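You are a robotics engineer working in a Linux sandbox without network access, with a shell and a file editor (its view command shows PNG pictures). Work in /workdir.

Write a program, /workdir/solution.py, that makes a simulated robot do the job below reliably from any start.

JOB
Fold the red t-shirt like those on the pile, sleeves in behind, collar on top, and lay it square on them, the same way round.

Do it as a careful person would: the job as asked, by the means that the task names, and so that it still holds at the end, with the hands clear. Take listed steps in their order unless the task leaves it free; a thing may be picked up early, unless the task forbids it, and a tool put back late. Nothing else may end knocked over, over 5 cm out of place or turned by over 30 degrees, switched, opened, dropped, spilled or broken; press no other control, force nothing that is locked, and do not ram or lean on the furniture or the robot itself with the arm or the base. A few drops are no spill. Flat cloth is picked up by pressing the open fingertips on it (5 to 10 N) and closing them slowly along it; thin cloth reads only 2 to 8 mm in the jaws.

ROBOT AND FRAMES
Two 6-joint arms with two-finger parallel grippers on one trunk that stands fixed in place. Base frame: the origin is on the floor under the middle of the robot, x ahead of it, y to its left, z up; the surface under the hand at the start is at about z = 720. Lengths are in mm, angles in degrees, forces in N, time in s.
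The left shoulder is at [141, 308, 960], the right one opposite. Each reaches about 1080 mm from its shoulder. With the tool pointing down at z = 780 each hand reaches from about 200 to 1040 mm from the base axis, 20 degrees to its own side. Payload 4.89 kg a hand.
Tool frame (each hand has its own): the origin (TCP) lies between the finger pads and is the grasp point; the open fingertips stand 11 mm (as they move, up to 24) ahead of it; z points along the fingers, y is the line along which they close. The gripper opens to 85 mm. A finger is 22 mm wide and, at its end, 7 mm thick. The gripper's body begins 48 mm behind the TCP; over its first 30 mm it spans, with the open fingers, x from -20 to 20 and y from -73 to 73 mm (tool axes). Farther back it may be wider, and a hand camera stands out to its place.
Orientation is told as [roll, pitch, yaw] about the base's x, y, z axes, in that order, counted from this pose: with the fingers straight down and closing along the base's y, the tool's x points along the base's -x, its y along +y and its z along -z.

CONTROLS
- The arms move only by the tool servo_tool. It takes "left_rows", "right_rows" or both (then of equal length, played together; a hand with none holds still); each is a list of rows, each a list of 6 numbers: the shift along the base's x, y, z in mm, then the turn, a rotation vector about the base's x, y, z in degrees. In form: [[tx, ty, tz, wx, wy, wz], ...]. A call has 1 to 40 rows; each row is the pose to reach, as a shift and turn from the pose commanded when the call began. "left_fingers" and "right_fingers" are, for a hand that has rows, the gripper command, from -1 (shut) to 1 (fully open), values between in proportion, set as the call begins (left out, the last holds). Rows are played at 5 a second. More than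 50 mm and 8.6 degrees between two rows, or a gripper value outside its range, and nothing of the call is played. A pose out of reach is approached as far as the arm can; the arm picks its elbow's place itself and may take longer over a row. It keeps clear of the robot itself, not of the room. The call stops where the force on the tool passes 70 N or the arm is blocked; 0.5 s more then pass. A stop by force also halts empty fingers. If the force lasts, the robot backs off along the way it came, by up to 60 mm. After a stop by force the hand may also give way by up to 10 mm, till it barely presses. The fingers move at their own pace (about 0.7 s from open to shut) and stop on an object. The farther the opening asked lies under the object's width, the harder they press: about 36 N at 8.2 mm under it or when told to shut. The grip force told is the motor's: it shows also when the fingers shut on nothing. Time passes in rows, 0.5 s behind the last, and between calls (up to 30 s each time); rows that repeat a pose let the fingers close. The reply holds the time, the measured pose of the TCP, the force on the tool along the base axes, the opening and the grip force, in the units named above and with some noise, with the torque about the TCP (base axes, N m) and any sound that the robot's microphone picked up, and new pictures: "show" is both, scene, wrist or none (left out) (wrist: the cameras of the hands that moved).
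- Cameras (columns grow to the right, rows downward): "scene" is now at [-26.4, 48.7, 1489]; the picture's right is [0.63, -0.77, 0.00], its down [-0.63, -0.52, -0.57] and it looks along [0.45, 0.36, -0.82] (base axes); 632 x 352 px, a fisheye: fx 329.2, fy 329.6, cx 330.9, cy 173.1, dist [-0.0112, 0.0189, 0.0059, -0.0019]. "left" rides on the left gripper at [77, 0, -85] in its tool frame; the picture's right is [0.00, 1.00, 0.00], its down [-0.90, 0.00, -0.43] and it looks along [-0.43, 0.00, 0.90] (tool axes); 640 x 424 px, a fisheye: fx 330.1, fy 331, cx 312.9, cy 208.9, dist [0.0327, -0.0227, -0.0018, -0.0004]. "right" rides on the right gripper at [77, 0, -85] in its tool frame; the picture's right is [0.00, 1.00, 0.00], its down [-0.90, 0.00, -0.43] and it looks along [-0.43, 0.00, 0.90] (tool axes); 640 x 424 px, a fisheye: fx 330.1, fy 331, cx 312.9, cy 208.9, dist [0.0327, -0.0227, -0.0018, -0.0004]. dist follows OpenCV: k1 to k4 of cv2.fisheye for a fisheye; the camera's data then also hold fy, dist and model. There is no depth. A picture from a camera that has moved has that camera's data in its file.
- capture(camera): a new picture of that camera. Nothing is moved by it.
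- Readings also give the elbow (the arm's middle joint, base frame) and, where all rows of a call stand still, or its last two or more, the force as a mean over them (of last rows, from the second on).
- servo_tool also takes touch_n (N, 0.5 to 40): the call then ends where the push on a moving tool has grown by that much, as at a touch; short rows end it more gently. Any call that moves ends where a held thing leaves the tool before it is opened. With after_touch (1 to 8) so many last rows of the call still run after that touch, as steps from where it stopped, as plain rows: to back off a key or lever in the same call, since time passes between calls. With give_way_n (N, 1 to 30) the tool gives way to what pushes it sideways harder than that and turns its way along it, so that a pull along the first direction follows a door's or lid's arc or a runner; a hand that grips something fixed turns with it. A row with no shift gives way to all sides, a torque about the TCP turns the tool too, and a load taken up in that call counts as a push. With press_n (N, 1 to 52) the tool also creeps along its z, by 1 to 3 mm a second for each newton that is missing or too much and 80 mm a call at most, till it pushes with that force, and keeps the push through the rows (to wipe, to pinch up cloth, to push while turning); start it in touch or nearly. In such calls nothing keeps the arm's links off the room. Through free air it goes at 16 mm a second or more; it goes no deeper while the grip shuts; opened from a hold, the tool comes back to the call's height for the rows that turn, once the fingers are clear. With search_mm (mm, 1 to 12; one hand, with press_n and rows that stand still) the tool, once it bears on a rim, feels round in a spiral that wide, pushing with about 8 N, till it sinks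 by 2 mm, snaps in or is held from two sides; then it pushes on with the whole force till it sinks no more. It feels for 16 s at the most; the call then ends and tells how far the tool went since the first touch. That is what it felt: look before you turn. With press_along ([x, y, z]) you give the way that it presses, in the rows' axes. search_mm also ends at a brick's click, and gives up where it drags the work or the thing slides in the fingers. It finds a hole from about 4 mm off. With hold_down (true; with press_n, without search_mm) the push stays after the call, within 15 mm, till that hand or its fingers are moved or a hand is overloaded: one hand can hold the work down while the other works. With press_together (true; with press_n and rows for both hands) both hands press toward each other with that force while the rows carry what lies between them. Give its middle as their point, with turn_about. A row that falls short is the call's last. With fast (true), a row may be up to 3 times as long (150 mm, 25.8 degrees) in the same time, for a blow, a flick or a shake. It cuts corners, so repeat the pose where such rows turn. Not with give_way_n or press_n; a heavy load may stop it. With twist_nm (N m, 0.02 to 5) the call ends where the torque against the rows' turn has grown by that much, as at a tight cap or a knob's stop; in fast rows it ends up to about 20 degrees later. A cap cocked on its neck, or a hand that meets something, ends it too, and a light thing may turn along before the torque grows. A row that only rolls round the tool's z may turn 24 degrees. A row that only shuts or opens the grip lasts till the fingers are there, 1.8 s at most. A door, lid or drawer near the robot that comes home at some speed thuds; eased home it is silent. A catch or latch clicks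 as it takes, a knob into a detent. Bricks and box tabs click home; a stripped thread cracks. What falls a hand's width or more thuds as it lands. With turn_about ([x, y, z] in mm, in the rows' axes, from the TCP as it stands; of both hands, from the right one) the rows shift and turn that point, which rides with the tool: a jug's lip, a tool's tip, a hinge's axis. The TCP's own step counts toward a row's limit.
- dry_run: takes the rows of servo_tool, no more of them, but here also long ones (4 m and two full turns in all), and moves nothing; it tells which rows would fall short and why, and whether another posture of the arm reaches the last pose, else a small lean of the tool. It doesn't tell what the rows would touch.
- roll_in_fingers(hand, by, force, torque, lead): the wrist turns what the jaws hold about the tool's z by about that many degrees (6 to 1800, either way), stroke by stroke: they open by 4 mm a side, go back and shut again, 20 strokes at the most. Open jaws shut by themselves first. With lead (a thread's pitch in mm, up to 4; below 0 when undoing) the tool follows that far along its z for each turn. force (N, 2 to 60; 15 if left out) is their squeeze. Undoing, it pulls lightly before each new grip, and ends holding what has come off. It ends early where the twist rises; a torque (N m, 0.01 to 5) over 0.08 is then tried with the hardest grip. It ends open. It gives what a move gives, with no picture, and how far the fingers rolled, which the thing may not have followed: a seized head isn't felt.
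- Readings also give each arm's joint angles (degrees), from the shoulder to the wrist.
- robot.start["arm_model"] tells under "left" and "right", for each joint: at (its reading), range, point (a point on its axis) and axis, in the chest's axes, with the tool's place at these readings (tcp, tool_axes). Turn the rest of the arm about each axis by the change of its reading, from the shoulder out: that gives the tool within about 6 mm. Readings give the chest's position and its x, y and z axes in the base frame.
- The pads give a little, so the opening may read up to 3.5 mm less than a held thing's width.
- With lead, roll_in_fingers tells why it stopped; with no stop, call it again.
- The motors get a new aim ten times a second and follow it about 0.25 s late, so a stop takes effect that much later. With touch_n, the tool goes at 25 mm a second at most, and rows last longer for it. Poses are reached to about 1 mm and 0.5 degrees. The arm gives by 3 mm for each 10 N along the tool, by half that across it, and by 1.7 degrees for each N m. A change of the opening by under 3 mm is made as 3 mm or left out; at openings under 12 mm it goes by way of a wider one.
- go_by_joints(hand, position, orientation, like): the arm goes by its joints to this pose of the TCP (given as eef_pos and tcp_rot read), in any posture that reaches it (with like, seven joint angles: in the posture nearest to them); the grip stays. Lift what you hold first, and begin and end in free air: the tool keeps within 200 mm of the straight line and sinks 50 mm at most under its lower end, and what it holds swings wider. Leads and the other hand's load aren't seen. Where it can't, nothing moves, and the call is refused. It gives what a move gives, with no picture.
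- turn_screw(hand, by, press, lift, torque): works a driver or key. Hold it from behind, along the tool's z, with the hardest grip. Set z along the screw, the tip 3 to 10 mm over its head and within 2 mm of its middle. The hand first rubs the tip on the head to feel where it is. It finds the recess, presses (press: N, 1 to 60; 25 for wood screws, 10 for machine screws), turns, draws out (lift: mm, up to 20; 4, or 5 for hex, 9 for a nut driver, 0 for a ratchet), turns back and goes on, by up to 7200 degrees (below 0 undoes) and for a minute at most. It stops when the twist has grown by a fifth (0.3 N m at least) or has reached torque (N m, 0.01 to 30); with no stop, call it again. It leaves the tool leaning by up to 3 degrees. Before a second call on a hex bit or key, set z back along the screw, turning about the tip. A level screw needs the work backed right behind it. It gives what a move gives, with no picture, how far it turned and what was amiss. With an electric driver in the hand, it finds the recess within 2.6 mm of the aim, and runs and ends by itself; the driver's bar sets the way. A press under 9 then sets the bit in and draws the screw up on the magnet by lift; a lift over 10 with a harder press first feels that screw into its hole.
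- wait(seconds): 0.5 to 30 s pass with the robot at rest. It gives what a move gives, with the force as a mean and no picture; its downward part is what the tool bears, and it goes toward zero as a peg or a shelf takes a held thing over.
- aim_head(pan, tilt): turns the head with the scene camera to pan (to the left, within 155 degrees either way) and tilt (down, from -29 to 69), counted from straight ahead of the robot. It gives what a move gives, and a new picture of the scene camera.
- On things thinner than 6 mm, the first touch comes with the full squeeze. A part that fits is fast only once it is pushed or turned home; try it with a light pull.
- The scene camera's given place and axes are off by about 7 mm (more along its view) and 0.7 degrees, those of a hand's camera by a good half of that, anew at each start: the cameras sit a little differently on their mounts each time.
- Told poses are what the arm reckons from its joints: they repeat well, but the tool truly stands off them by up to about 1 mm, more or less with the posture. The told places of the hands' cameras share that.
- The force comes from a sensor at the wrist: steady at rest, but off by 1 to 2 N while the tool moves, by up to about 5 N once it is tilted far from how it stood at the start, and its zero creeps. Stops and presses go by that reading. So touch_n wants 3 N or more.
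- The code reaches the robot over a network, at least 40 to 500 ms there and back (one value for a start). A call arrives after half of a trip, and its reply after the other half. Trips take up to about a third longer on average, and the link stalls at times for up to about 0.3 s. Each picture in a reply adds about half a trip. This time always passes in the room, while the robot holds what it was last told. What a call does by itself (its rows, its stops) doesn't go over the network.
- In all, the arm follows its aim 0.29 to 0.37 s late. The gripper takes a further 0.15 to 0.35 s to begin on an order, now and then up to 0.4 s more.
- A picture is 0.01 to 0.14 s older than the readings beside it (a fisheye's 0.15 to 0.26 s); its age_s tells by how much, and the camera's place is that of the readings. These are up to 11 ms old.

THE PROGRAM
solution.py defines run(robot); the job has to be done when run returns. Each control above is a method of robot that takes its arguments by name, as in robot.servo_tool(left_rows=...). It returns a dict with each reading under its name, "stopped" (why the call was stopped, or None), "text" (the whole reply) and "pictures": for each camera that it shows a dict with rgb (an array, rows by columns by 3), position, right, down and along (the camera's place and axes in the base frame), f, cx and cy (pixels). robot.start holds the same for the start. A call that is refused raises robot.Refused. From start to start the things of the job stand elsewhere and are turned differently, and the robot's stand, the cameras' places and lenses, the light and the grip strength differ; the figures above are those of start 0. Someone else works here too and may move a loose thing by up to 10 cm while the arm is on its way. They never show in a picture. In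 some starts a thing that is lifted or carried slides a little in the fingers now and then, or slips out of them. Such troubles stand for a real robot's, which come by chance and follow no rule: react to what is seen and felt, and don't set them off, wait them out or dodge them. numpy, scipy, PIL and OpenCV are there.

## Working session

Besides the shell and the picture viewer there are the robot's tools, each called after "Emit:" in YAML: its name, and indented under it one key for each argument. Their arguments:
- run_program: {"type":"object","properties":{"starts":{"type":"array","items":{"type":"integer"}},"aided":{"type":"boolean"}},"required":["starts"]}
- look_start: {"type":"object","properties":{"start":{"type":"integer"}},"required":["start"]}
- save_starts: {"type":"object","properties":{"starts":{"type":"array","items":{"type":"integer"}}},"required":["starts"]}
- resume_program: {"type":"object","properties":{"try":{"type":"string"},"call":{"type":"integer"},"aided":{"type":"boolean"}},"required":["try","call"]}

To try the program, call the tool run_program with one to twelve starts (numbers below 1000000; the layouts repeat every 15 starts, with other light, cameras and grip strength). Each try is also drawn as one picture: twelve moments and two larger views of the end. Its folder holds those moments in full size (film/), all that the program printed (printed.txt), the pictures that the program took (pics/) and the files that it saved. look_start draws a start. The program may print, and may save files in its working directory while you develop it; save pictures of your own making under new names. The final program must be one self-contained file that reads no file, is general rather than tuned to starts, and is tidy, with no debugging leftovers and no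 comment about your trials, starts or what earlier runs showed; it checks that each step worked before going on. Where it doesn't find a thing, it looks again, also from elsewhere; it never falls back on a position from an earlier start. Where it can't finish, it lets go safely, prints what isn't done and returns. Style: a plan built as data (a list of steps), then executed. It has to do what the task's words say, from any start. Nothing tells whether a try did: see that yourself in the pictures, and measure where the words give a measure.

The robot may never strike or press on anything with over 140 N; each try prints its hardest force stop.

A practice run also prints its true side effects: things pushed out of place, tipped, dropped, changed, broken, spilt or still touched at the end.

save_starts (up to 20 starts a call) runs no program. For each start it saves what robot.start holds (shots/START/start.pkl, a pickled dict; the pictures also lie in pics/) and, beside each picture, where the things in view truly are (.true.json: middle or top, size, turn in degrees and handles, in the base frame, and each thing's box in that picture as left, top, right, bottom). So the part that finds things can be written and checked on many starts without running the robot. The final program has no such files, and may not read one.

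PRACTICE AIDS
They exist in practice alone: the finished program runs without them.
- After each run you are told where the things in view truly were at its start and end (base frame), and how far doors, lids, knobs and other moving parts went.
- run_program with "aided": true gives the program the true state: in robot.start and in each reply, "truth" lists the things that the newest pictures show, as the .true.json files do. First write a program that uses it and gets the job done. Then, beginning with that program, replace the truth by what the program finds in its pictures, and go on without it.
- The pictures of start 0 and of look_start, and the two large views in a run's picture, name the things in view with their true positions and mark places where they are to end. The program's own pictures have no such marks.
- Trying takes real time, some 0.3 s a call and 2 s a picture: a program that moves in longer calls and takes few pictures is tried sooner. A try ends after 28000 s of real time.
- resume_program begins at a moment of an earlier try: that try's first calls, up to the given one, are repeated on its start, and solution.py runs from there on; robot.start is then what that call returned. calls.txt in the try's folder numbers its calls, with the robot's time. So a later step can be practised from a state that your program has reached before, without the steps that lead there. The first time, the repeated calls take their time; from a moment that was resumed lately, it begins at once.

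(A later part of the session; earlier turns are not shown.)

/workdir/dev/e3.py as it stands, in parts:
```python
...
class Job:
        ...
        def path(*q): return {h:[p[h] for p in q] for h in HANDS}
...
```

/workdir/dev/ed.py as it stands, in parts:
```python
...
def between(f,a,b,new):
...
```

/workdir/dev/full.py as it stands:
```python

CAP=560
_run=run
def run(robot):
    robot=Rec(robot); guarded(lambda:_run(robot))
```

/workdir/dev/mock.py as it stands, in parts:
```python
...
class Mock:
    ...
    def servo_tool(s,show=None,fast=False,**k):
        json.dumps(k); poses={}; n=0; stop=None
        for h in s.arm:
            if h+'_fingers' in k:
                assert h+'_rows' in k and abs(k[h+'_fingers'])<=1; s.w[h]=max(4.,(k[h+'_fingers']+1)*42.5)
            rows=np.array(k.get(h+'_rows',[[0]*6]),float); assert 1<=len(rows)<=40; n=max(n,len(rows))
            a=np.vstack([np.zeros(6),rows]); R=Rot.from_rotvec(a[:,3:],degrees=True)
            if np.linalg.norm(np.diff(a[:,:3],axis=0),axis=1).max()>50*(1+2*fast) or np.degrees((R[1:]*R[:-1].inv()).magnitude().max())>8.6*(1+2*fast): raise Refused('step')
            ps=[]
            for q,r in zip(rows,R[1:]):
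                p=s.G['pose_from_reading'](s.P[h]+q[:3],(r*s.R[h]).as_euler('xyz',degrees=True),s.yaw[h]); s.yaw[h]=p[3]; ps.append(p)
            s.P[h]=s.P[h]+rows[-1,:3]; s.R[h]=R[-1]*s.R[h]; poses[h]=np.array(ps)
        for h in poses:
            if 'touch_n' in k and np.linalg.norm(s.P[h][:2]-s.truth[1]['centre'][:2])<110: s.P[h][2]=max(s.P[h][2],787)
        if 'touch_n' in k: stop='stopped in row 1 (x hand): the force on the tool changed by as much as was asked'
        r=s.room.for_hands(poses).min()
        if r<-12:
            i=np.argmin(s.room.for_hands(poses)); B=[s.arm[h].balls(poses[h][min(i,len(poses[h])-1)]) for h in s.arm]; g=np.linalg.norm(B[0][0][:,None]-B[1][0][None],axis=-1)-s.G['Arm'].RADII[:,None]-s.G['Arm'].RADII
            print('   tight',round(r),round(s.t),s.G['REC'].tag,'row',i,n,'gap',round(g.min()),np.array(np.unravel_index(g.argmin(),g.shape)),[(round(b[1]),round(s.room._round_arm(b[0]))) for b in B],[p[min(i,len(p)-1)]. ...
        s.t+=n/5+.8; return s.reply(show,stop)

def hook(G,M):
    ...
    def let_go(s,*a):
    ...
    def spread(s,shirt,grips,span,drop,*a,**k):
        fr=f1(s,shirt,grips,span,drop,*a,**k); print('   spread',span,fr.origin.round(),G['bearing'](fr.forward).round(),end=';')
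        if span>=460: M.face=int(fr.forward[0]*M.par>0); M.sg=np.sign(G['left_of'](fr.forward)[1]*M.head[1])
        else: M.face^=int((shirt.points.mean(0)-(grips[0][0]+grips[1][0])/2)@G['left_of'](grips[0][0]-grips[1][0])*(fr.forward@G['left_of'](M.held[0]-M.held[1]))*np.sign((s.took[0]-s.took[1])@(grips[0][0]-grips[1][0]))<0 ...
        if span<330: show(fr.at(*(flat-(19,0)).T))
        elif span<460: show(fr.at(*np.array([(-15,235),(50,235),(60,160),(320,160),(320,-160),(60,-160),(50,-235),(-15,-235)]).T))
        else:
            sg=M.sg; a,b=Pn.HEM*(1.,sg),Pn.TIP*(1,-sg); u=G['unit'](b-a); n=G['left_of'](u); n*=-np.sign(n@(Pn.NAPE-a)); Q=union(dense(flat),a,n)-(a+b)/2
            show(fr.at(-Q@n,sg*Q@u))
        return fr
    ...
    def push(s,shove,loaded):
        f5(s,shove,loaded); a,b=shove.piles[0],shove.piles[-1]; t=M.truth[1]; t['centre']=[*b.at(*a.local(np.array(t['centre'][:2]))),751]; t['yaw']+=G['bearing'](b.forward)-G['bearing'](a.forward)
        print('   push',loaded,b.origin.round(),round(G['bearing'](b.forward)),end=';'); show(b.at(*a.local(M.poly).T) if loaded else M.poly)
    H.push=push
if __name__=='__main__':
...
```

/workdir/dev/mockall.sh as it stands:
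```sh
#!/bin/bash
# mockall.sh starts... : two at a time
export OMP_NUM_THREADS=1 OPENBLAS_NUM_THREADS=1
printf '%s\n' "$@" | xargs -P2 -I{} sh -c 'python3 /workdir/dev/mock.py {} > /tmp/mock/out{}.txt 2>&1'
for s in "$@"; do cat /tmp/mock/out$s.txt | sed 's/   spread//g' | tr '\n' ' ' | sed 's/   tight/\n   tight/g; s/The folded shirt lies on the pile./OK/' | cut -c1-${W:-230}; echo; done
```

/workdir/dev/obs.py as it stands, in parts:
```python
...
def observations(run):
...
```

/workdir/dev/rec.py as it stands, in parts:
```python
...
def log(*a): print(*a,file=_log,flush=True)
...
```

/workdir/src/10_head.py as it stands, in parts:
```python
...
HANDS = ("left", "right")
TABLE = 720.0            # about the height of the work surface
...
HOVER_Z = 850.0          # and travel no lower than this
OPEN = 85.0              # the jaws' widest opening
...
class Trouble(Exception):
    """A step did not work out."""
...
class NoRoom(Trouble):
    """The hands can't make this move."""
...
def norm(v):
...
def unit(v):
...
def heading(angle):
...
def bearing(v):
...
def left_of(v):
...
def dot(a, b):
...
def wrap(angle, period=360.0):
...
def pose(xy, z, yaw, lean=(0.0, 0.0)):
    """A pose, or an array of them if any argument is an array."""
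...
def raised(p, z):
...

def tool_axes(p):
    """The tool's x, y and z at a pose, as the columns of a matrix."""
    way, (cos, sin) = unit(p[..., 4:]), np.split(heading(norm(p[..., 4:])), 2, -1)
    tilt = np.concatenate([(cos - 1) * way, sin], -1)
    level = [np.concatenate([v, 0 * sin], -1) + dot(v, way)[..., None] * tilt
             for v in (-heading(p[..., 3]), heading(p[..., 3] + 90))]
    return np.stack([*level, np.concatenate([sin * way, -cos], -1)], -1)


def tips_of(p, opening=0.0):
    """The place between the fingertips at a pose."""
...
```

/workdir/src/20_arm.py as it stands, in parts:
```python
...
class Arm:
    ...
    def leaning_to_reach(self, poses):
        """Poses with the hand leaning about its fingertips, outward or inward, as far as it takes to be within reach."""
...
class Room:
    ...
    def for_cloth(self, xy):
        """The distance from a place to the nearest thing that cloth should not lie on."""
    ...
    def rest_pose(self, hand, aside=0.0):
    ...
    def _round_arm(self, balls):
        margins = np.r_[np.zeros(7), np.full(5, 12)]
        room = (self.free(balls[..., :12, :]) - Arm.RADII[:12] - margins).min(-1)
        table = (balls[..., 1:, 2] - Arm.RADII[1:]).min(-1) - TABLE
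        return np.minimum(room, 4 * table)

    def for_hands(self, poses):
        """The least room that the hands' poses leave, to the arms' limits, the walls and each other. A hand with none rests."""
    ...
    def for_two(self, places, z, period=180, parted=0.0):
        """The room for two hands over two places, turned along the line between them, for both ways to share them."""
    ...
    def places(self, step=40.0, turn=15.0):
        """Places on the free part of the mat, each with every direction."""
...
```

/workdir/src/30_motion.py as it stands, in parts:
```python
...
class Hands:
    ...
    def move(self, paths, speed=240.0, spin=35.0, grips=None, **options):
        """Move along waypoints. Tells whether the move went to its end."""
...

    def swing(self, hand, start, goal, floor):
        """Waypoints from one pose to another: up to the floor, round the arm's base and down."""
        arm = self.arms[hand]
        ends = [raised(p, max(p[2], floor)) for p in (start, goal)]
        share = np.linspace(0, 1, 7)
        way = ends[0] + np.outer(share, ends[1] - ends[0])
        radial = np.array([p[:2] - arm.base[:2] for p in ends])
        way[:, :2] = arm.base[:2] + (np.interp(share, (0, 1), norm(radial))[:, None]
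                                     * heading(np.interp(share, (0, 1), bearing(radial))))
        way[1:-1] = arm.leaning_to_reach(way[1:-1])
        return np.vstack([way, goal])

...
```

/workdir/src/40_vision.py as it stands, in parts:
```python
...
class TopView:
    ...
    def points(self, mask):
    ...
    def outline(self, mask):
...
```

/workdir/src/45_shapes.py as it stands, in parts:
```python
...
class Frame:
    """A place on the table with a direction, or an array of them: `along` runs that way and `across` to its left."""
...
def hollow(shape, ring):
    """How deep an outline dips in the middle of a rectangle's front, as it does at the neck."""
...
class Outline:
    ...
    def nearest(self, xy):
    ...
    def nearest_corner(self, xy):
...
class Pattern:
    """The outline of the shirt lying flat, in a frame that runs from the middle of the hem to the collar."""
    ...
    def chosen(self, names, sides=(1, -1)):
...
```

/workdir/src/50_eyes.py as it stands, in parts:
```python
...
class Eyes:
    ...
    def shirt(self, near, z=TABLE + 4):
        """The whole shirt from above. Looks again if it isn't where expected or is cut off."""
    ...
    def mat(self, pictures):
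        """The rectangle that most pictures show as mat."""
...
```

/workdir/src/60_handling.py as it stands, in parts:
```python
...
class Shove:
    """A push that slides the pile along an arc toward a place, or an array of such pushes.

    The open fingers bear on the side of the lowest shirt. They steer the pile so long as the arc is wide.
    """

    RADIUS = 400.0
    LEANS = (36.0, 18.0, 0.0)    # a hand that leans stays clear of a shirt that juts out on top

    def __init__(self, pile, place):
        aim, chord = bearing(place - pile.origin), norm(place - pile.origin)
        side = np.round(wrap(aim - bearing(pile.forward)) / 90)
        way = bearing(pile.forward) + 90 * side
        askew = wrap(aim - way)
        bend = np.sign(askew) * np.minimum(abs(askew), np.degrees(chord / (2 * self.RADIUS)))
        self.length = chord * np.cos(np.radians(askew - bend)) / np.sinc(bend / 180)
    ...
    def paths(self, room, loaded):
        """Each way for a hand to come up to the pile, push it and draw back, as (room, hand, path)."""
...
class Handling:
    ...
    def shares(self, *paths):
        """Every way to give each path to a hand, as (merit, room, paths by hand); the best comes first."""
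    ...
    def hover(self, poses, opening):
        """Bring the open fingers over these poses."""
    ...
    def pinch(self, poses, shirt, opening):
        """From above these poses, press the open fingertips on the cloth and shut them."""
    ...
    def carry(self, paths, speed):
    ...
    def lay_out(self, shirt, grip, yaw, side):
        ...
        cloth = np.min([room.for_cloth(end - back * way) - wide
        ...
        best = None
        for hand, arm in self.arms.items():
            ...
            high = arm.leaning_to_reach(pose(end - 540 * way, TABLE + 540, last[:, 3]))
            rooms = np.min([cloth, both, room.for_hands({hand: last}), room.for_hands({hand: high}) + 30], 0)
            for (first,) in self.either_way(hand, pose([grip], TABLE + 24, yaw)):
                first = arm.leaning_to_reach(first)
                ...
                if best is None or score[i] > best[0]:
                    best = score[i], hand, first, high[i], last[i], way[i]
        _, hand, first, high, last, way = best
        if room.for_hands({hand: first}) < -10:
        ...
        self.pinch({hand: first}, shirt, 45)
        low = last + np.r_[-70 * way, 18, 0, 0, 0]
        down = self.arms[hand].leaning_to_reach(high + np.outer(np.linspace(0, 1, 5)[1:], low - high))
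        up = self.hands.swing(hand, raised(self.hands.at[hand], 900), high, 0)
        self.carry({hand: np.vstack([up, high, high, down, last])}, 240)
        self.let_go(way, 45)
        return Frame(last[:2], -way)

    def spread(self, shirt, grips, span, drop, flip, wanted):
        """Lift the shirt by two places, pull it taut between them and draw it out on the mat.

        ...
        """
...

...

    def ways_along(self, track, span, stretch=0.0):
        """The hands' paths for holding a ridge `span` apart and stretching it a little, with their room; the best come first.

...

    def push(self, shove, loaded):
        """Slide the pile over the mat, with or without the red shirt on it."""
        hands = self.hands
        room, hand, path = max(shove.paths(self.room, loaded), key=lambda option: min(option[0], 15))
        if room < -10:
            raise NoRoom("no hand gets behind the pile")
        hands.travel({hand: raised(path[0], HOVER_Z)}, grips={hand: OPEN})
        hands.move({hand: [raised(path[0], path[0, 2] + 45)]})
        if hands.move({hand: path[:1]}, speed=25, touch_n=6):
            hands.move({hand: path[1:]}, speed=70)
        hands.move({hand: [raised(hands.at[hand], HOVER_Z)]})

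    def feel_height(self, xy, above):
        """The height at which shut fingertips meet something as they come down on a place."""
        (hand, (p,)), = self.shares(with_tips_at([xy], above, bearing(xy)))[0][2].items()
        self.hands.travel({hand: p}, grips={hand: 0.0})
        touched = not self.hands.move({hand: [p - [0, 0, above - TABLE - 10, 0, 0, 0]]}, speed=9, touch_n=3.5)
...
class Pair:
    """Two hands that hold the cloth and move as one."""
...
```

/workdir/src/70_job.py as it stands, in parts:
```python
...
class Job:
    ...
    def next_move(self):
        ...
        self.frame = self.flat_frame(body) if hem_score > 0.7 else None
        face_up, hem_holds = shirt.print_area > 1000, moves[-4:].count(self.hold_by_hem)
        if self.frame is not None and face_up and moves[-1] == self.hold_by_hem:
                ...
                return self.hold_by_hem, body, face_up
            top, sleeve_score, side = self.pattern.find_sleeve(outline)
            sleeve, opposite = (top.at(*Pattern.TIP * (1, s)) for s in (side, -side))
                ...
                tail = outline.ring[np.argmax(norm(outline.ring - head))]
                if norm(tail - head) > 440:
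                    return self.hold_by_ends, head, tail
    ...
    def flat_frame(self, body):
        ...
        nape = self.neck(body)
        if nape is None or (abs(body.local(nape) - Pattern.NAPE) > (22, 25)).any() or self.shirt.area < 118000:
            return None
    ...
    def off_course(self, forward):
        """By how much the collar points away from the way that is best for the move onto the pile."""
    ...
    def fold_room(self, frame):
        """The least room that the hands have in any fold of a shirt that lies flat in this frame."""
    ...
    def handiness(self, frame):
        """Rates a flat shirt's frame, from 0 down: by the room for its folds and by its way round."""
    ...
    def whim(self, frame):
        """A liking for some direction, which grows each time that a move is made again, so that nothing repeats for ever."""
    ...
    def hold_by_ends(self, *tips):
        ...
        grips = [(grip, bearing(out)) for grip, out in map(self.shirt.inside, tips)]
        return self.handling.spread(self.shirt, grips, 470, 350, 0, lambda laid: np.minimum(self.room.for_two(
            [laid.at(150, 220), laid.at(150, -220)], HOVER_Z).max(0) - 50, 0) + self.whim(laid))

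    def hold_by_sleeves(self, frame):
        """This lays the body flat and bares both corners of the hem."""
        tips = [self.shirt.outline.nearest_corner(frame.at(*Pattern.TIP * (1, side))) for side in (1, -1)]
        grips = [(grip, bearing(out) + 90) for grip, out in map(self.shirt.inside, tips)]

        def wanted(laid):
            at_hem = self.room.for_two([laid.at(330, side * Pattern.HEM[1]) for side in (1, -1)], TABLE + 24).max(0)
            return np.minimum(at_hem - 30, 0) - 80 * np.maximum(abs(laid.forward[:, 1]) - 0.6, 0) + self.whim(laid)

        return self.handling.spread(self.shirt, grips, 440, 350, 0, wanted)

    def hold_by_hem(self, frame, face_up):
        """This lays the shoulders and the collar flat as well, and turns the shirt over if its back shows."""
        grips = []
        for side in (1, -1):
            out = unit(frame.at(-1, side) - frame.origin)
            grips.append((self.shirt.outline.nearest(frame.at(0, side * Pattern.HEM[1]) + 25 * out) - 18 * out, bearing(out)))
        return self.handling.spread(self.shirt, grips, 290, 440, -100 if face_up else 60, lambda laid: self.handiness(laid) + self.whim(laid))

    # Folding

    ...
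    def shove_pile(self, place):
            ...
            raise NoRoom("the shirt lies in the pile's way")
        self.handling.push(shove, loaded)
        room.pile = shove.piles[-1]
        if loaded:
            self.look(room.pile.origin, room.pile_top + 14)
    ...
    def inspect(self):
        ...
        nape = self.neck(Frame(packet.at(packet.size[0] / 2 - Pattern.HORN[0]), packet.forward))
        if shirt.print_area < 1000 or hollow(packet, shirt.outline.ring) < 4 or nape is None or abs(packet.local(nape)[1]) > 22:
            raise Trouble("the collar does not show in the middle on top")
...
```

View /workdir/view/a.png

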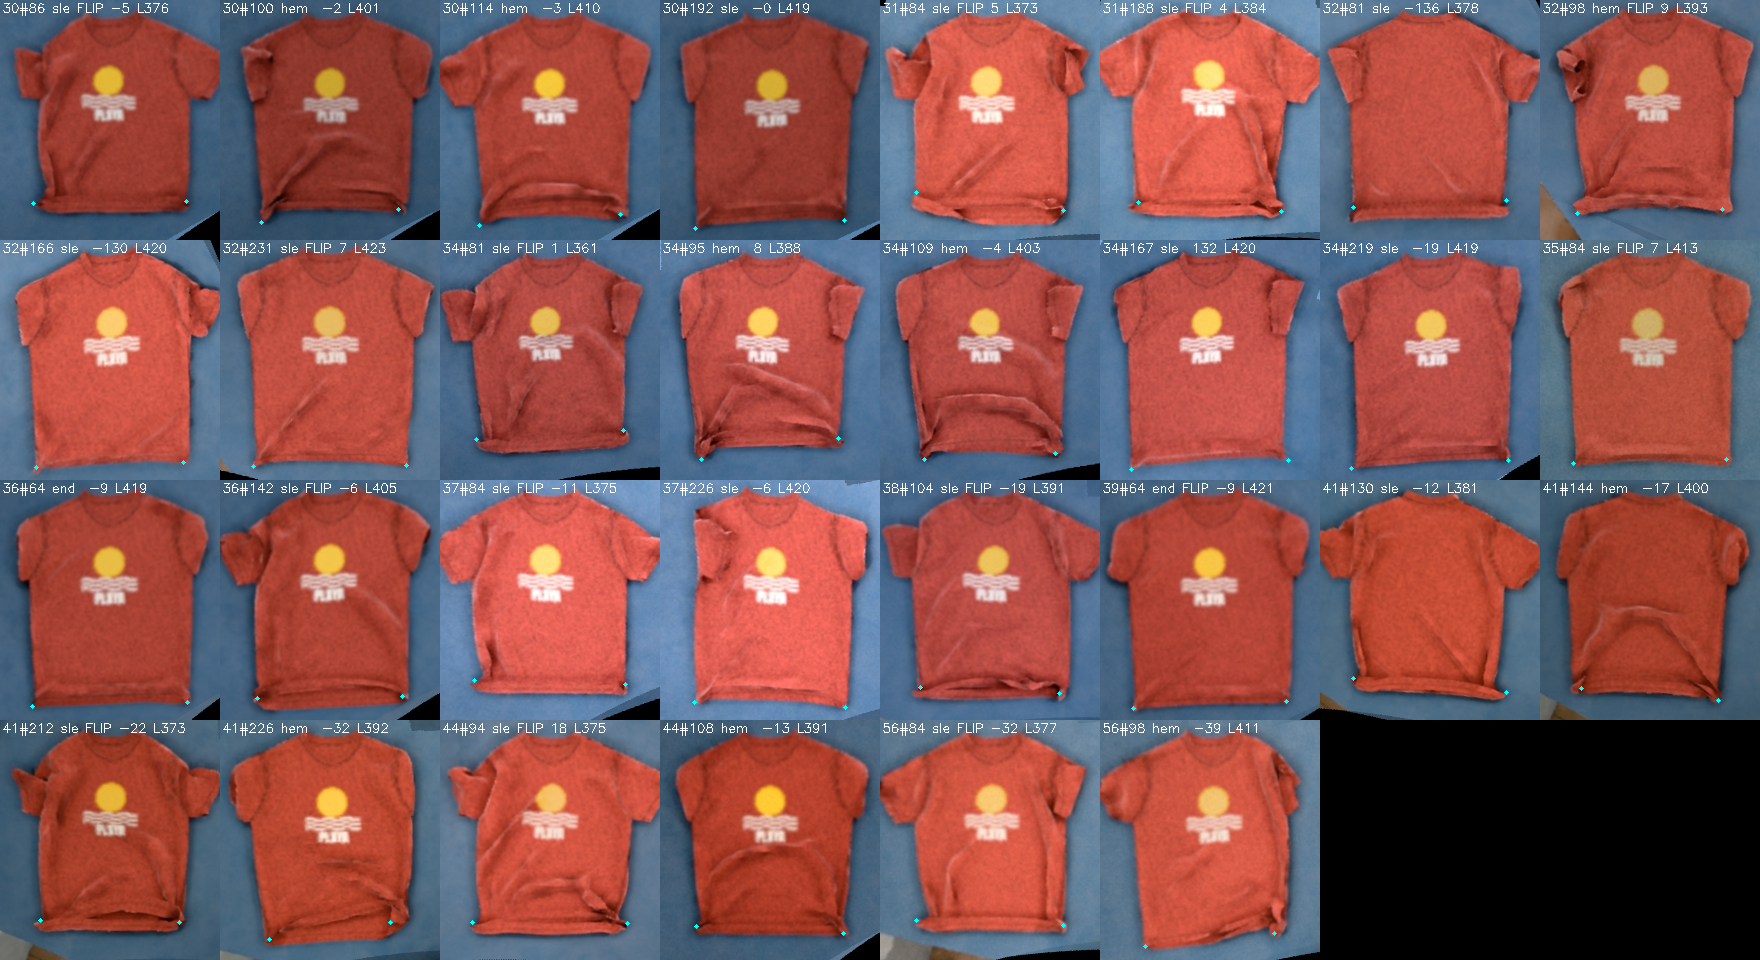

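```bash
cd /workdir && cat > dev/k20.py <<'E'
import sys,re,ast; sys.path.insert(0,'/workdir/dev')
from sv import *
for r in sys.argv[1:]:
    L=open(f'/workdir/runs/{r}/log.txt').read(); O=list(observations('runs/'+r))
    for i,(tag,n,ps,T) in enumerate(O):
        if tag!='hold_by_hem' or n-O[i-1][1]<7 or not T: continue
        def dirn(T):
            C=np.array(T['own_corners'])[:,:2]; f=np.array(T['neck'][:2])-C[:2].mean(0); return bearing(f),norm(f),np.sign(left_of(f)@(C[0]-C[1]))
        a,b=dirn(O[i-1][3]),dirn(T)
        m=re.search(rf'^OBS \S+ {O[i-1][1]} .* print (\S+)',L,re.M)
        print(r[2:3],r[-2:],n,O[i-1][0][8:],f'before {a[0]:.0f} L{a[1]:.0f} side {a[2]:.0f} print {m and m.group(1)} -> {b[0]:.0f} L{b[1]:.0f} side {b[2]:.0f}','FLIP' if a[2]!=b[2] else '')
E
python3 dev/k20.py $(ls runs | grep ^025)
```

```text
5 30 86 sleeves before 167 L232 side -1 print 0.0 -> -5 L376 side 1 FLIP
5 30 100 hem before -5 L376 side 1 print 6044.0 -> -2 L401 side 1 
5 30 114 hem before -2 L401 side 1 print 5952.0 -> -3 L410 side 1 
5 30 192 sleeves before -35 L313 side 1 print 6384.0 -> -0 L419 side 1 
5 31 84 sleeves before 176 L222 side -1 print 0.0 -> 5 L373 side 1 FLIP
5 31 188 sleeves before -177 L194 side -1 print 0.0 -> 4 L384 side 1 FLIP
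5 32 81 sleeves before 6 L173 side 1 print 0.0 -> -136 L378 side -1 FLIP
5 32 98 hem before -136 L378 side -1 print 0.0 -> 9 L393 side 1 FLIP
5 32 166 sleeves before 167 L255 side 1 print 3660.0 -> -130 L420 side 1 
5 32 231 sleeves before 38 L197 side 1 print 0.0 -> 7 L423 side 1 
5 34 81 sleeves before 170 L213 side -1 print 0.0 -> 1 L361 side 1 FLIP
5 34 95 hem before 1 L361 side 1 print 5768.0 -> 8 L388 side 1 
5 34 109 hem before 8 L388 side 1 print 6152.0 -> -4 L403 side 1 
5 34 167 sleeves before 154 L272 side 1 print 6244.0 -> 132 L420 side 1 
5 34 219 sleeves before -15 L390 side 1 print 6368.0 -> -19 L419 side 1 
5 35 84 sleeves before -19 L183 side 1 print 0.0 -> 7 L413 side 1 
5 36 64 ends before -10 L224 side 1 print 6560.0 -> -9 L419 side 1 
5 36 142 sleeves before 172 L247 side -1 print 0.0 -> -6 L405 side 1 FLIP
5 37 84 sleeves before 178 L196 side -1 print 0.0 -> -11 L375 side 1 FLIP
5 37 226 sleeves before 29 L240 side 1 print 1472.0 -> -6 L420 side 1 
5 38 104 sleeves before -172 L193 side -1 print 0.0 -> -19 L391 side 1 FLIP
5 39 64 ends before -18 L181 side 1 print 0.0 -> -9 L421 side 1 
5 41 130 sleeves before 178 L193 side 1 print 0.0 -> -12 L381 side -1 FLIP
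5 41 144 hem before -12 L381 side -1 print 0.0 -> -17 L400 side -1 
5 41 212 sleeves before -177 L179 side -1 print 0.0 -> -22 L373 side 1 FLIP
5 41 226 hem before -22 L373 side 1 print 3868.0 -> -32 L392 side 1 
5 44 94 sleeves before 168 L387 side -1 print 0.0 -> 18 L375 side 1 FLIP
5 44 108 hem before 18 L375 side 1 print 3448.0 -> -13 L391 side 1 
5 56 84 sleeves before -169 L193 side -1 print 648.0 -> -32 L377 side 1 FLIP
5 56 98 hem before -32 L377 side 1 print 3696.0 -> -39 L411 side 1 
```

```bash
cd /workdir && python3 dev/build.py dev/full.py && python3 dev/k18.py; grep -n -B12 -A6 "did not get" runs/025_start30/log.txt | cut -c1-260 | head -60
```

```text
now -2.671836337644123 goal 119.76631611103858
850 [(['left', 'right'], [-6, 33, 71, 55, 73, 118, 120, 120])]
1000 [(['left', 'right'], [-38, 21, 49, 55, 73, 109, 120, 120])]
850 [(['left'], [-1, 27, 27, 27, 27, 27, 27, 27]), (['right'], [26, -2, 15, 55, 90, 119, 120, 120])]
1000 [(['left'], [27, 27, 27, 27, 27, 27, 27, 27]), (['right'], [-45, -45, -7, 28, 67, 109, 120, 120])]
850 [(['right'], [-7, -10, 6, 29, 80, 95, 120, 120]), (['left'], [120, 120, 120, 120, 120, 120, 120, 120])]
1000 [(['right'], [-62, -64, -36, 19, 50, 87, 120, 120]), (['left'], [120, 120, 120, 120, 120, 120, 120, 120])]
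850 [(['right'], [-7, 78, 123, 161, 190, 190, 190, 190]), (['left'], [189, 202, 198, 191, 184, 176, 160, 160]), (['right'], [160, 160, 160, 156, 142, 130, 120, 120])]
1000 [(['right'], [-62, 32, 80, 120, 157, 189, 190, 190]), (['left'], [136, 168, 195, 191, 184, 176, 160, 160]), (['right'], [160, 160, 160, 156, 142, 130, 120, 120])]
850 [(['left'], [-1, 27, 27, 27, 27, 27, 26, 26]), (['right'], [26, 33, 76, 108, 121, 125, 120, 120]), (['left'], [120, 120, 120, 120, 120, 120, 120, 120])]
1000 [(['left'], [27, 27, 27, 27, 27, 27, 26, 26]), (['right'], [-9, 21, 49, 73, 93, 109, 120, 120]), (['left'], [120, 120, 120, 120, 120, 120, 120, 120])]
850 [(['left', 'right'], [-6, 78, 123, 151, 190, 171, 183, 183]), (['left', 'right'], [183, 192, 172, 156, 142, 130, 120, 120])]
1000 [(['left', 'right'], [-38, 37, 80, 120, 157, 171, 183, 183]), (['left', 'right'], [183, 192, 172, 156, 142, 130, 120, 120])]
stuck30 -6.6106367892644755 (np.int64(0), np.int64(6)) [ 435.  367. 1220.] [ 417.  316. 1172.]
stuck36 -11.535605366916897 (np.int64(0), np.int64(6)) [ 462.  345. 1220.] [ 438.  303. 1173.]
141-  = can_follow True
142-  = has_moved False
143-  = has_moved False
144-#119 [1973] t=283.8 n=1   |l 700 371 765.2 r 0 0 -3 F -0 0 0 w39.8 |r 350 386 766.4 r 0 0 -3 F 0 1 1 w40.2
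145-#120 [1987] t=285.9 n=6 touch_n=6 touch |l 700 371 744.6 r 0 0 -3 F -0 -0 2 w39.8
146-#121 [2015] t=288.3 n=6 touch_n=6 touch |r 350 386 745.2 r 0 0 -3 F 0 -0 3 w40.6
147-#122 [2104] t=294.2 n=1 left=-1.0 right=-1.0  |l 700 371 746.1 r 0 0 -3 F -0 0 4 w3.9 |r 351 386 746.7 r 0 0 -3 F 0 -0 5 w3.9
148-#123 [2182] t=299.9 n=19   |l 715 393 755.6 r -0 12 -3 F -0 0 0 w3.9 |r 346 412 754.5 r -0 12 -3 F 1 -0 0 w3.9
149-#124 [2220] t=303.2 n=9 left=-0.29 right=-0.29  |l 716 433 845.9 r -0 12 -3 F -0 0 -1 w30.0 |r 346 448 844.6 r 12 9 -2 F 0 0 0 w30.0
150-#125 [2223] t=305.6 n=7 left=1.0  |l 435 367 1219.9 r -11 6 29 F 0 -1 1 w85.0
151-#126 [2228] t=307.6 n=8 right=1.0  |r 387 371 927.6 r 13 6 4 F 0 0 1 w85.0
152-      right hand out of reach, approached as far as the arm can: row 2 (row 2: the arm would meet the other arm; short by 33.0 mm and 2.0 degrees)
153:!! trouble in fold_side an arm did not get where it was sent
154-#127 [2231] t=310.3 n=6 left=0.18  |l 436 368 1223.3 r -12 6 30 F 6 -0 9 w51.1
155-      the right wrist leant on something, up to 15 N
156-#128 [2234] t=312.8 n=6 right=0.18  |r 387 371 926.1 r 13 6 4 F 0 0 1 w50.3
157-      the right wrist leant on something, up to 9 N
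158-  = put_down None
159-#129 [2239] t=316.9 n=8 left=1.0 right=1.0  |l 436 368 1224.9 r -13 6 29 F 0 -1 1 w85.0 |r 462 86 1219.5 r 16 -6 29 F 0 1 1 w85.0
--
244-  = can_follow True
245-  = has_moved False
246-  = has_moved False
247-#197 [3521] t=479.9 n=1   |l 716 389 764.7 r -0 -0 -0 F -0 -0 0 w40.2 |r 356 390 764.2 r -0 0 -1 F 0 0 0 w40.6
248-#198 [3531] t=482.2 n=6 touch_n=6 touch |l 716 388 744.6 r -0 -0 -0 F -1 -0 2 w40.2
249-#199 [3547] t=484.4 n=6 touch_n=6 touch |r 357 390 745.1 r -0 0 -1 F 0 -1 3 w40.6
250-#200 [3595] t=490.4 n=1 left=-1.0 right=-1.0  |l 717 388 746.3 r -0 -0 -0 F -0 0 5 w3.9 |r 357 390 746.5 r 0 -0 -1 F 0 -0 4 w3.9
251-#201 [3632] t=495.2 n=19   |l 730 413 755.8 r -0 12 -0 F -2 0 0 w3.9 |r 351 414 755.0 r 4 11 -0 F 2 0 1 w3.9
252-#202 [3653] t=498.7 n=9 left=-0.29 right=-0.29  |l 732 453 845.9 r -0 12 -0 F -0 0 -1 w30.0 |r 350 451 844.8 r 11 8 0 F 0 0 0 w30.0
253-#203 [3655] t=501.1 n=7 left=1.0  |l 452 360 1219.7 r -11 6 28 F -0 -1 0 w85.0
254-#204 [3660] t=503.0 n=8 right=1.0  |r 397 367 932.5 r 13 6 7 F 1 0 1 w85.0
255-      right hand out of reach, approached as far as the arm can: row 2 (row 2: the arm would meet the other arm; short by 25.0 mm and 1.0 degrees)
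256:!! trouble in fold_side an arm did not get where it was sent
257-#205 [3662] t=505.8 n=6 left=0.18  |l 454 361 1222.4 r -12 6 28 F 6 3 6 w50.7
258-      the right wrist leant on something, up to 15 N
259-#206 [3665] t=508.5 n=6 right=0.18  |r 396 367 932.4 r 13 6 7 F 0 0 1 w49.9
260-      the right wrist leant on something, up to 8 N
261-  = put_down None
262-#207 [3669] t=512.1 n=8 left=1.0 right=1.0  |l 454 361 1223.2 r -12 6 28 F -0 -0 1 w85.0 |r 473 77 1220.4 r 16 -6 27 F -0 1 1 w85.0
```

```bash
cd /workdir && cat > dev/k21.py <<'E'
import sys,re,glob,numpy as np,collections
W=collections.defaultdict(list)
for f in sorted(glob.glob('/workdir/runs/02[0-9]_*/log.txt')):
    tag=None
    for l in open(f):
        if l.startswith('>> '): tag=l.split()[1]
        m=re.search(r'touch_n=3.5 (touch)? *\|l (\S+) (\S+) (\S+) .*\|r (\S+) (\S+) (\S+)',l)
        if m and tag.startswith('hold'): v=np.array(m.groups()[1:],float); W[tag].append(f"{np.linalg.norm(v[:3]-v[3:]):.0f}{'' if m.group(1) else '*'}")
for k,v in W.items(): print(k,*sorted(v))
E
python3 dev/k21.py; grep -n -B14 -A8 "passed its limit " runs/025_start38/log.txt | tail -30 | cut -c1-250
```

```text
hold_by_sleeves 386 387 392 428 436 445* 455 456 459 462 463 466 467 468 468 470 470 470 471 471 472 472 474 474 474 475 476 476 476 477 481 482 482 484 484 485 486 486 488 488
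hold_by_ends 473 474 484 486 488 489 490 490 493 494 496 497 497 498 501 504 504 506 506 507 508 509 512 512 514 515 517 517 518 519* 519* 519* 519* 519* 519* 519* 519* 520* 520* 520* 520* 520* 525* 526*
hold_by_hem 287 287 289 290 292 292 295 296 297 298 298 299 299 299 299 300 301 301 304 304 305 305 306 306 307 307 308 308 309 309 309 309 310 311 311 312 312 313 314 314 314 314 315 316 317 317 319 321 322
231-      stops so far: 2, the hardest at 70 N
232-#173 [2715] t=349.6 n=11 left=1.0 right=1.0  |l 204 -233 1219.6 r -12 -28 -71 F -1 0 1 w85.1 |r 108 -774 1219.3 r 13 10 -73 F -0 -0 0 w85.1
233-      stops so far: 2, the hardest at 70 N
234-#176 [2722] t=351.2 n=3 left=1.0 right=1.0  |l 226 -224 1219.8 r -13 -24 -68 F -1 0 1 w85.1 |r 139 -755 1219.4 r 14 18 -68 F -1 -1 0 w85.1
235-      stops so far: 2, the hardest at 70 N
236-OBS shove_pile 178 [ 236.6 -661.5] area 45788.0 print 6744.0 {'centre': [234.0, -657.0, 774.0], 'top_z': 800.0, 'own_corners': [[322.0, -612.0, 775.0], [267.0, -739.0, 777.0], [308.0, -644.0, 776.0], [290.0, -697.0, 763.0]], 'lies_open': 0.31, 'n
--
352-  = has_moved False
353-  = has_moved False
354-#241 [3644] t=475.9 n=1   |l 301 -41 765.1 r 0 0 -150 F -1 -1 -0 w39.9 |r 626 -346 766.0 r 0 0 57 F 1 -0 1 w39.9
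355-      stops so far: 2, the hardest at 70 N
356-#242 [3656] t=477.7 n=6 touch_n=6 touch |l 302 -42 747.1 r 0 0 -150 F -1 -1 2 w39.9
357-      stops so far: 2, the hardest at 70 N
358-#243 [3669] t=479.6 n=6 touch_n=6 touch |r 626 -346 744.8 r 0 0 57 F 0 -0 2 w39.9
359-      stops so far: 2, the hardest at 70 N
360-#244 [3718] t=485.2 n=1 left=-1.0 right=-1.0  |l 302 -43 748.5 r 0 0 -150 F -0 -1 3 w2.6 |r 626 -346 746.5 r 0 -0 57 F 0 1 6 w4.0
361-      stops so far: 2, the hardest at 70 N
362-#245 [3752] t=489.5 n=14   |l 715 -34 1129.8 r 3 3 -174 F -0 -1 -1 w2.6 |r 880 -436 1130.0 r -4 -7 33 F 0 -0 -0 w3.6
363-      stops so far: 2, the hardest at 70 N
364-#246 [3765] t=491.4 n=3 touch_n=3.5 touch |l 706 -14 1129.7 r 3 3 -174 F 0 -3 -1 w2.6 |r 888 -455 1130.3 r -4 -7 33 F -1 2 -0 w4.0
365-      stops so far: 2, the hardest at 70 N
366:#247 [3780] t=493.3 n=14  STOP stopped in row 7 (right hand): the force on the tool passed its limit at 70 N (the readings are from after the stop); the commanded pose is now the measured one |l 585 -73 991.2 r 0 -1 -174 F 0 -1 -3 w2.6 |r 762 -49
367-      stops so far: 3, the hardest at 70 N
368-!! trouble in hold_by_sleeves a move with the shirt was stopped, or the shirt slipped
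369-#248 [3814] t=497.6 n=14   |l 303 -43 788.1 r -0 0 -150 F -0 -1 -0 w2.6 |r 627 -348 784.0 r 0 -0 57 F 0 -0 0 w3.6
370-      stops so far: 3, the hardest at 70 N
371-#249 [3834] t=501.5 n=9 left=0.18  |l 304 -43 900.6 r -0 0 -150 F -1 -1 -1 w49.5
372-      stops so far: 3, the hardest at 70 N
373-#250 [3846] t=504.8 n=9 right=0.18  |r 627 -348 898.6 r 0 -0 57 F 0 -1 -0 w49.5
374-      stops so far: 3, the hardest at 70 N
```

```bash
cd /workdir && cat > /tmp/e1.py <<'E'
import sys; sys.path.insert(0,'/workdir/dev'); from ed import *
# ---- travel
between(30,'    def swing(self',None,'''    def swing(self, hand, start, goal, heights=(HOVER_Z, np.inf)):
        """Waypoints from one pose to another: to a height within bounds, round the arm's base and on to the goal."""
        arm = self.arms[hand]
        ends = [raised(p, np.clip(p[2], *heights)) for p in (start, goal)]
        share = np.linspace(0, 1, 7)
        way = ends[0] + np.outer(share, ends[1] - ends[0])
        radial = np.array([p[:2] - arm.base[:2] for p in ends])
        way[:, :2] = arm.base[:2] + (np.interp(share, (0, 1), norm(radial))[:, None]
                                     * heading(np.interp(share, (0, 1), bearing(radial))))
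        way[1:-1] = arm.leaning_to_reach(way[1:-1])
        return np.vstack([way, goal])

    def travel(self, goals, grips=None):
        """Bring empty hands to poses, by the route that keeps them clearest. A hand with none rests."""
        rest = {hand: self.room.rest_pose(hand) for hand in HANDS}
        goals = {**rest, **goals}
        routes = [[goals], *([{hand: goals[hand]} for hand in order] for order in (HANDS, HANDS[::-1])),
                  *([{b: rest[b]}, {a: goals[a]}, {b: goals[b]}] for a, b in (HANDS, HANDS[::-1])), [rest, goals]]
        options = []
        for route, heights in itertools.product(routes, ((HOVER_Z, np.inf), (1000.0, np.inf), (HOVER_Z, HOVER_Z))):
            at, legs, rooms = dict(self.at), [], []
            for stage in route:
                legs.append({hand: self.swing(hand, at[hand], goal, heights) for hand, goal in stage.items()})
                rooms += [*self.room.for_hands({**at, **{hand: finer([at[hand], *way]) for hand, way in legs[-1].items()}})]
                at.update(stage)
            options.append((np.sum(np.minimum(np.array(rooms) - 10, 0) ** 2) + 30 * len(legs), min(rooms), legs))
            if min(rooms) > 10:
                break
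        _, room, legs = min(options, key=lambda option: option[0])
        if room < min(rooms[0], rooms[-1], 0) - 10:
            raise NoRoom("the hands have no clear way there")
        for leg in legs:
            opening = {hand: width for hand, width in (grips or {}).items() if hand in leg}
            if not self.move(leg, speed=400, spin=80, grips=opening, fast=True):
                raise Trouble("an arm did not get where it was sent")
''')
sub(10,'''def tool_axes(p):''','''def finer(way):
    """Waypoints with more put in between."""
    return np.vstack([*np.linspace(way[:-1], way[1:], 4, endpoint=False, axis=1), way[-1]])


def tool_axes(p):''')
sub(20,'margins = np.r_[np.zeros(7), np.full(5, 12)]','margins = np.r_[np.full(7, 8), np.full(5, 12)]')
# ---- lay_out
sub(60,'high, 0)\n','high)\n')
sub(60,'''            rooms = np.min([cloth, both, room.for_hands({hand: last}), room.for_hands({hand: high}) + 30], 0)
''','''            down = arm.leaning_to_reach(np.linspace(high, pose(end - 70 * way, TABLE + 50, last[:, 3]), 5))
            rooms = np.min([cloth, both, room.for_hands({hand: last}), room.for_hands({hand: down}).min(0) + 20], 0)
''')
sub(60,'best = score[i], hand, first, high[i], last[i], way[i]\n        _, hand, first, high, last, way = best','best = score[i], hand, first, down[:, i], last[i], way[i]\n        _, hand, first, down, last, way = best')
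sub(60,'''        low = last + np.r_[-70 * way, 18, 0, 0, 0]
        down = self.arms[hand].leaning_to_reach(high + np.outer(np.linspace(0, 1, 5)[1:], low - high))
        up = self.hands.swing(hand, raised(self.hands.at[hand], 900), high)
        self.carry({hand: np.vstack([up, high, high, down, last])}, 240)
''','''        up = self.hands.swing(hand, raised(self.hands.at[hand], 900), down[0])
        self.carry({hand: np.vstack([up, down[0], down, last])}, 240)
''')
# ---- spread
between(60,'    def spread(self','    def ways_along','''    def spread(self, shirt, grips, span, drop, wanted, may_flip=True):
        """Lift the shirt by two places, pull it taut between them and draw it out on the mat.

        `span` is about how far apart they will be and `drop` how far the shirt hangs.
        `wanted` rates frames on the held edge that face along the shirt. Gives the frame chosen.
        """
        along = np.r_[np.linspace(drop + 70, 60, 7), 0, -40, -40]
        heights = TABLE + np.r_[np.linspace(drop + 60, 50, 7), 30, 24, 120]
        options = [(merit, Pair(self.arms, {hand: path[0] for hand, path in given.items()}))
                   for merit, room, given in self.shares(*[pose([xy], TABLE + 24, yaw) for xy, yaw in grips]) if room > -3][:4]
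        landings = [(merit, pair, *self.landing(pair, shirt, span, along, heights, wanted, may_flip)) for merit, pair in options]
        if not any(np.isfinite(landing[2]) for landing in landings):
            raise NoRoom("the hands have no room to lift the shirt by both places")
        _, pair, _, frame, angle = max(landings, key=lambda landing: landing[0] / 2 + landing[2])
        hands = self.hands
        self.hover(pair.first, 40)
        self.pinch(pair.first, shirt, 40)
        self.carry(pair.lifted(frame.at(along[0]), heights[0], angle, np.linspace(0, 1, 5)), 240)
        pull = heading(angle) * max(span + 35 - pair.gap, 30) / 2
        hands.move({hand: [hands.at[hand] + np.r_[arm.side * pull, 0, 0, 0, 0]] for hand, arm in self.arms.items()},
                   speed=50, touch_n=3.5)
        width = norm(tips_of(hands.at["left"]) - tips_of(hands.at["right"])) - 16
        self.carry(pair.at(frame.at(along[:-2]), heights[:-2], angle, width), 220)
        self.let_go(-frame.forward, 45)
        return frame

    def landing(self, pair, shirt, span, along, heights, wanted, may_flip):
        """Where best to draw out the shirt that this pair of hands holds: a score, the frame and the hands' line."""
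        room, run = self.room, along[0]
        lying = np.copysign(1, dot(shirt.points.mean(0) - pair.middle, heading(pair.angle - 90)))
        end, angle = room.places(20.0, 7.5)
        line = 90 + wrap(angle + 90 * lying - 90, 180 if may_flip else 360)
        frame = Frame(end, heading(angle))
        cloth = np.min([room.for_cloth(frame.at(back, wide * side)) for side in (-1, 0, 1) for back, wide
                        in ((-35, span / 2), (run * 0.3, 200), (run * 0.6, 250), (run - 70, 200), (run, 130))], 0)
        cloth[abs(line - 90) > 100] = -np.inf
        keep = np.flatnonzero(cloth > min(cloth.max() - 30, -15))
        frame, line, cloth = (part[keep[::len(keep) // 3000 + 1]] for part in (frame, line, cloth))
        drawn = [pair.at(frame.at(back), z, line, span) for back, z in zip(along, heights)]
        lifted = [pair.lifted(frame.at(run), heights[0], line, share) for share in np.linspace(0, 1, 5)]
        clear = np.min([room.for_hands(poses) for poses in lifted + drawn], 0)
        score = (np.minimum(np.minimum(cloth, clear + 25), 35) + 2 * np.minimum(clear - 5, 0) + wanted(frame)
                 - 0.03 * abs(line - 90) - 0.02 * abs(line - pair.angle) - 0.01 * norm(frame.at(run) - pair.middle))
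        for hand in HANDS:
            lean = norm(drawn[0][hand][:, 4:])
            score -= 0.1 * lean + 0.4 * np.maximum(lean - 25, 0) + 2 * norm(drawn[-2][hand][:, 4:])
        i = np.argmax(np.where(clear > -10, score, -np.inf))
        return score[i] if clear[i] > -10 else -np.inf, frame[i], line[i]

''')
# ---- pushes
sub(60,'LEANS = (36.0, 18.0, 0.0) ','LEANS = (18.0, 9.0, 0.0) ')
between(60,'    def push(self','    def feel_height','''    def push(self, shove, loaded):
        """Slide the pile over the mat, with or without the red shirt on it. Gives about where that has left it."""
        hands = self.hands
        room, hand, path = max(shove.paths(self.room, loaded), key=lambda option: min(option[0], 15))
        if room < -10:
            raise NoRoom("no hand gets behind the pile")
        hands.travel({hand: raised(path[0], HOVER_Z)}, grips={hand: OPEN})
        hands.move({hand: [raised(path[0], path[0, 2] + 45)]})
        if hands.move({hand: path[:1]}, speed=25, touch_n=6):
            hands.move({hand: path[1:-1]}, speed=25, touch_n=15)
        at = hands.at[hand]
        back = at + path[-1] - path[-2]
        hands.move({hand: [back, raised(back, HOVER_Z)]}, speed=160)
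        return shove.piles[np.argmin(norm(path[1:-1, :2] - at[:2]))]

''')
sub(70,'''        self.handling.push(shove, loaded)
        room.pile = shove.piles[-1]
''','''        room.pile = self.handling.push(shove, loaded)
''')
# ---- job
sub(70,' or hollow(packet, shirt.outline.ring) < 4','')
between(70,'        face_up, hem_holds =','            top, sleeve_score','''        face = 1 if shirt.print_area > 1000 else -1
        smooth = self.frame is not None and hem_score > 0.86 and moves[-1] == self.hold_by_hem
        if smooth and face > 0 and self.off_course(self.frame.forward) < 60:
            if self.fold_room(self.frame) > (-25 if moves[-4:].count(self.hold_by_hem) > 1 else -5):
                return None
        if moves[-4:].count(None) < 2:
            if self.frame is not None and face * self.frame.forward[0] < -0.3:
                # It would end with its collar toward the robot. Two hands can't swap sides, but one can turn it round.
                return self.draw_out, outline.nearest_corner(self.frame.at(*Pattern.TIP * (1, face))), 1
            if (self.frame is not None or hem_score > 0.8) and moves[-5:].count(self.hold_by_hem) < 3:
                if moves[-1] != self.hold_by_hem or smooth and face > 0:
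                    return self.hold_by_hem, body
                return self.hold_by_sleeves, body
''')
sub(70,'if norm(tail - head) > 440:','if norm(tail - head) > (440 if moves[-2] == self.draw_out else 405):')
sub(70,'> (22, 25)).any()','> (16, 25)).any()')
sub(70,'grips, 470, 350, 0, lambda','grips, 495, 350, lambda')
between(70,'    def hold_by_sleeves','    # Folding','''    def hold_by_sleeves(self, frame):
        """This lays the body flat with its hem toward the robot, and bares both corners of the hem."""
        tips = [self.shirt.outline.nearest_corner(frame.at(*Pattern.TIP * (1, side))) for side in (1, -1)]
        grips = [(grip, bearing(out) + 90) for grip, out in map(self.shirt.inside, tips)]

        def wanted(laid):
            at_hem = self.room.for_two([laid.at(330, side * Pattern.HEM[1]) for side in (1, -1)], TABLE + 24).max(0)
            return np.minimum(at_hem - 30, 0) - 1.5 * np.maximum(self.off_course(-laid.forward) - 35, 0) + self.whim(laid)

        return self.handling.spread(self.shirt, grips, 460, 350, wanted)

    def hold_by_hem(self, frame):
        """This lays the shoulders and the collar flat as well. Turned over in this hold, the hem would roll up."""
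        grips = []
        for side in (1, -1):
            out = unit(frame.at(-1, side) - frame.origin)
            grips.append((self.shirt.outline.nearest(frame.at(0, side * Pattern.HEM[1]) + 25 * out) - 18 * out, bearing(out)))
        return self.handling.spread(self.shirt, grips, 300, 440, lambda laid: self.handiness(laid) + self.whim(laid), may_flip=False)

''')
f='/workdir/dev/mock.py'
sub(f,'if span>=460: M.face','if span>=490: M.face'); sub(f,'elif span<460:','elif span<490:'); sub(f,'if r<-12:','if r<-6:')
sub(f,"f5(s,shove,loaded); a,b","res=f5(s,shove,loaded); a,b"); sub(f,"if loaded else M.poly)\n","if loaded else M.poly); return res\n")
E
python3 /tmp/e1.py && python3 dev/build.py dev/full.py && time W=600 dev/mockall.sh 0 2 8 11
```

```text
start 0    out [597. 605.] 90.0; 495 [837. 305.] 165.0; 460 [817. 325.] 158.0; 300 [377. 285.] -7.0;
   tight -8 140 fold_side row 1 9 gap 98 [15  4] [(204, 390), (-8, 190)] [[439, 623, 1220, 28, 0, 0], [390, 433, 998, -8, -8, 13]] OK t 188.4 stops 0 cpu 23 

start 2    out [521.  48.] 105.0; 495 [ 681. -172.] -165.0; 460 [ 681. -192.] -172.0; 300 [ 361. -152.] 7.0;   push False [ 567. -374.] -9;   push True [ 377. -680.] -55;Could not push the pile back to its place, if it was moved: the pile is not back in its place. Could not push the pile back to its place, if it was moved: the pile is not back in its place. Could not push the pile back to its place, if it was moved: the pile is not back in its place. Could not push the pile back to its place, if it was moved: the pile is not back in its place. Could not push the pile back to its place, if it w

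start 8    out [419.   5.] 90.0; 495 [ 339. -315.] 7.0; 460 [ 559. -355.] 128.0;
   tight -8 105 hold_by_hem row 5 6 gap 161 [7 6] [(204, 161), (32, -8)] [[488, -26, 737, -97, 0, 0], [258, -203, 737, -7, -3, -3]]  300 [ 379. -155.] -15.0;   push False [ 502. -416.] -27;   push True [ 215. -749.] -54;Could not push the pile back to its place, if it was moved: the pile is not back in its place. Could not push the pile back to its place, if it was moved: the pile is not back in its place. Could not push the pile back to its place, if it was moved: the pile is not back in its place. Could not push the pile back to its place, if it was moved: the pile is not back in its place. 

start 11    out [445. -98.] 105.0; 495 [ 345. -358.] 7.0; 460 [ 665. -478.] 165.0;
   tight -14 96 hold_by_sleeves row 1 12 gap 270 [13 16] [(-14, 238), (198, 353)] [[759, -256, 988, -199, 14, -14], [643, -715, 988, -1, 0, 0]]  300 [ 345. -178.] -23.0;
   tight -9 171 shove_pile row 0 5 gap 619 [16 16] [(204, 390), (-9, 33)] [[452, 242, 1220, -24, 0, 0], [-1, -688, 735, -201, 0, 0]]    push False [ 283. -796.] -21;   push False [ 422. -420.] -21;   push True [ 279. -793.] -21;   push True [ 171. -753.] -19;OK t 240.0 stops 0 cpu 25 

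real	0m50.991s
user	1m26.462s
sys	0m1.450s
```

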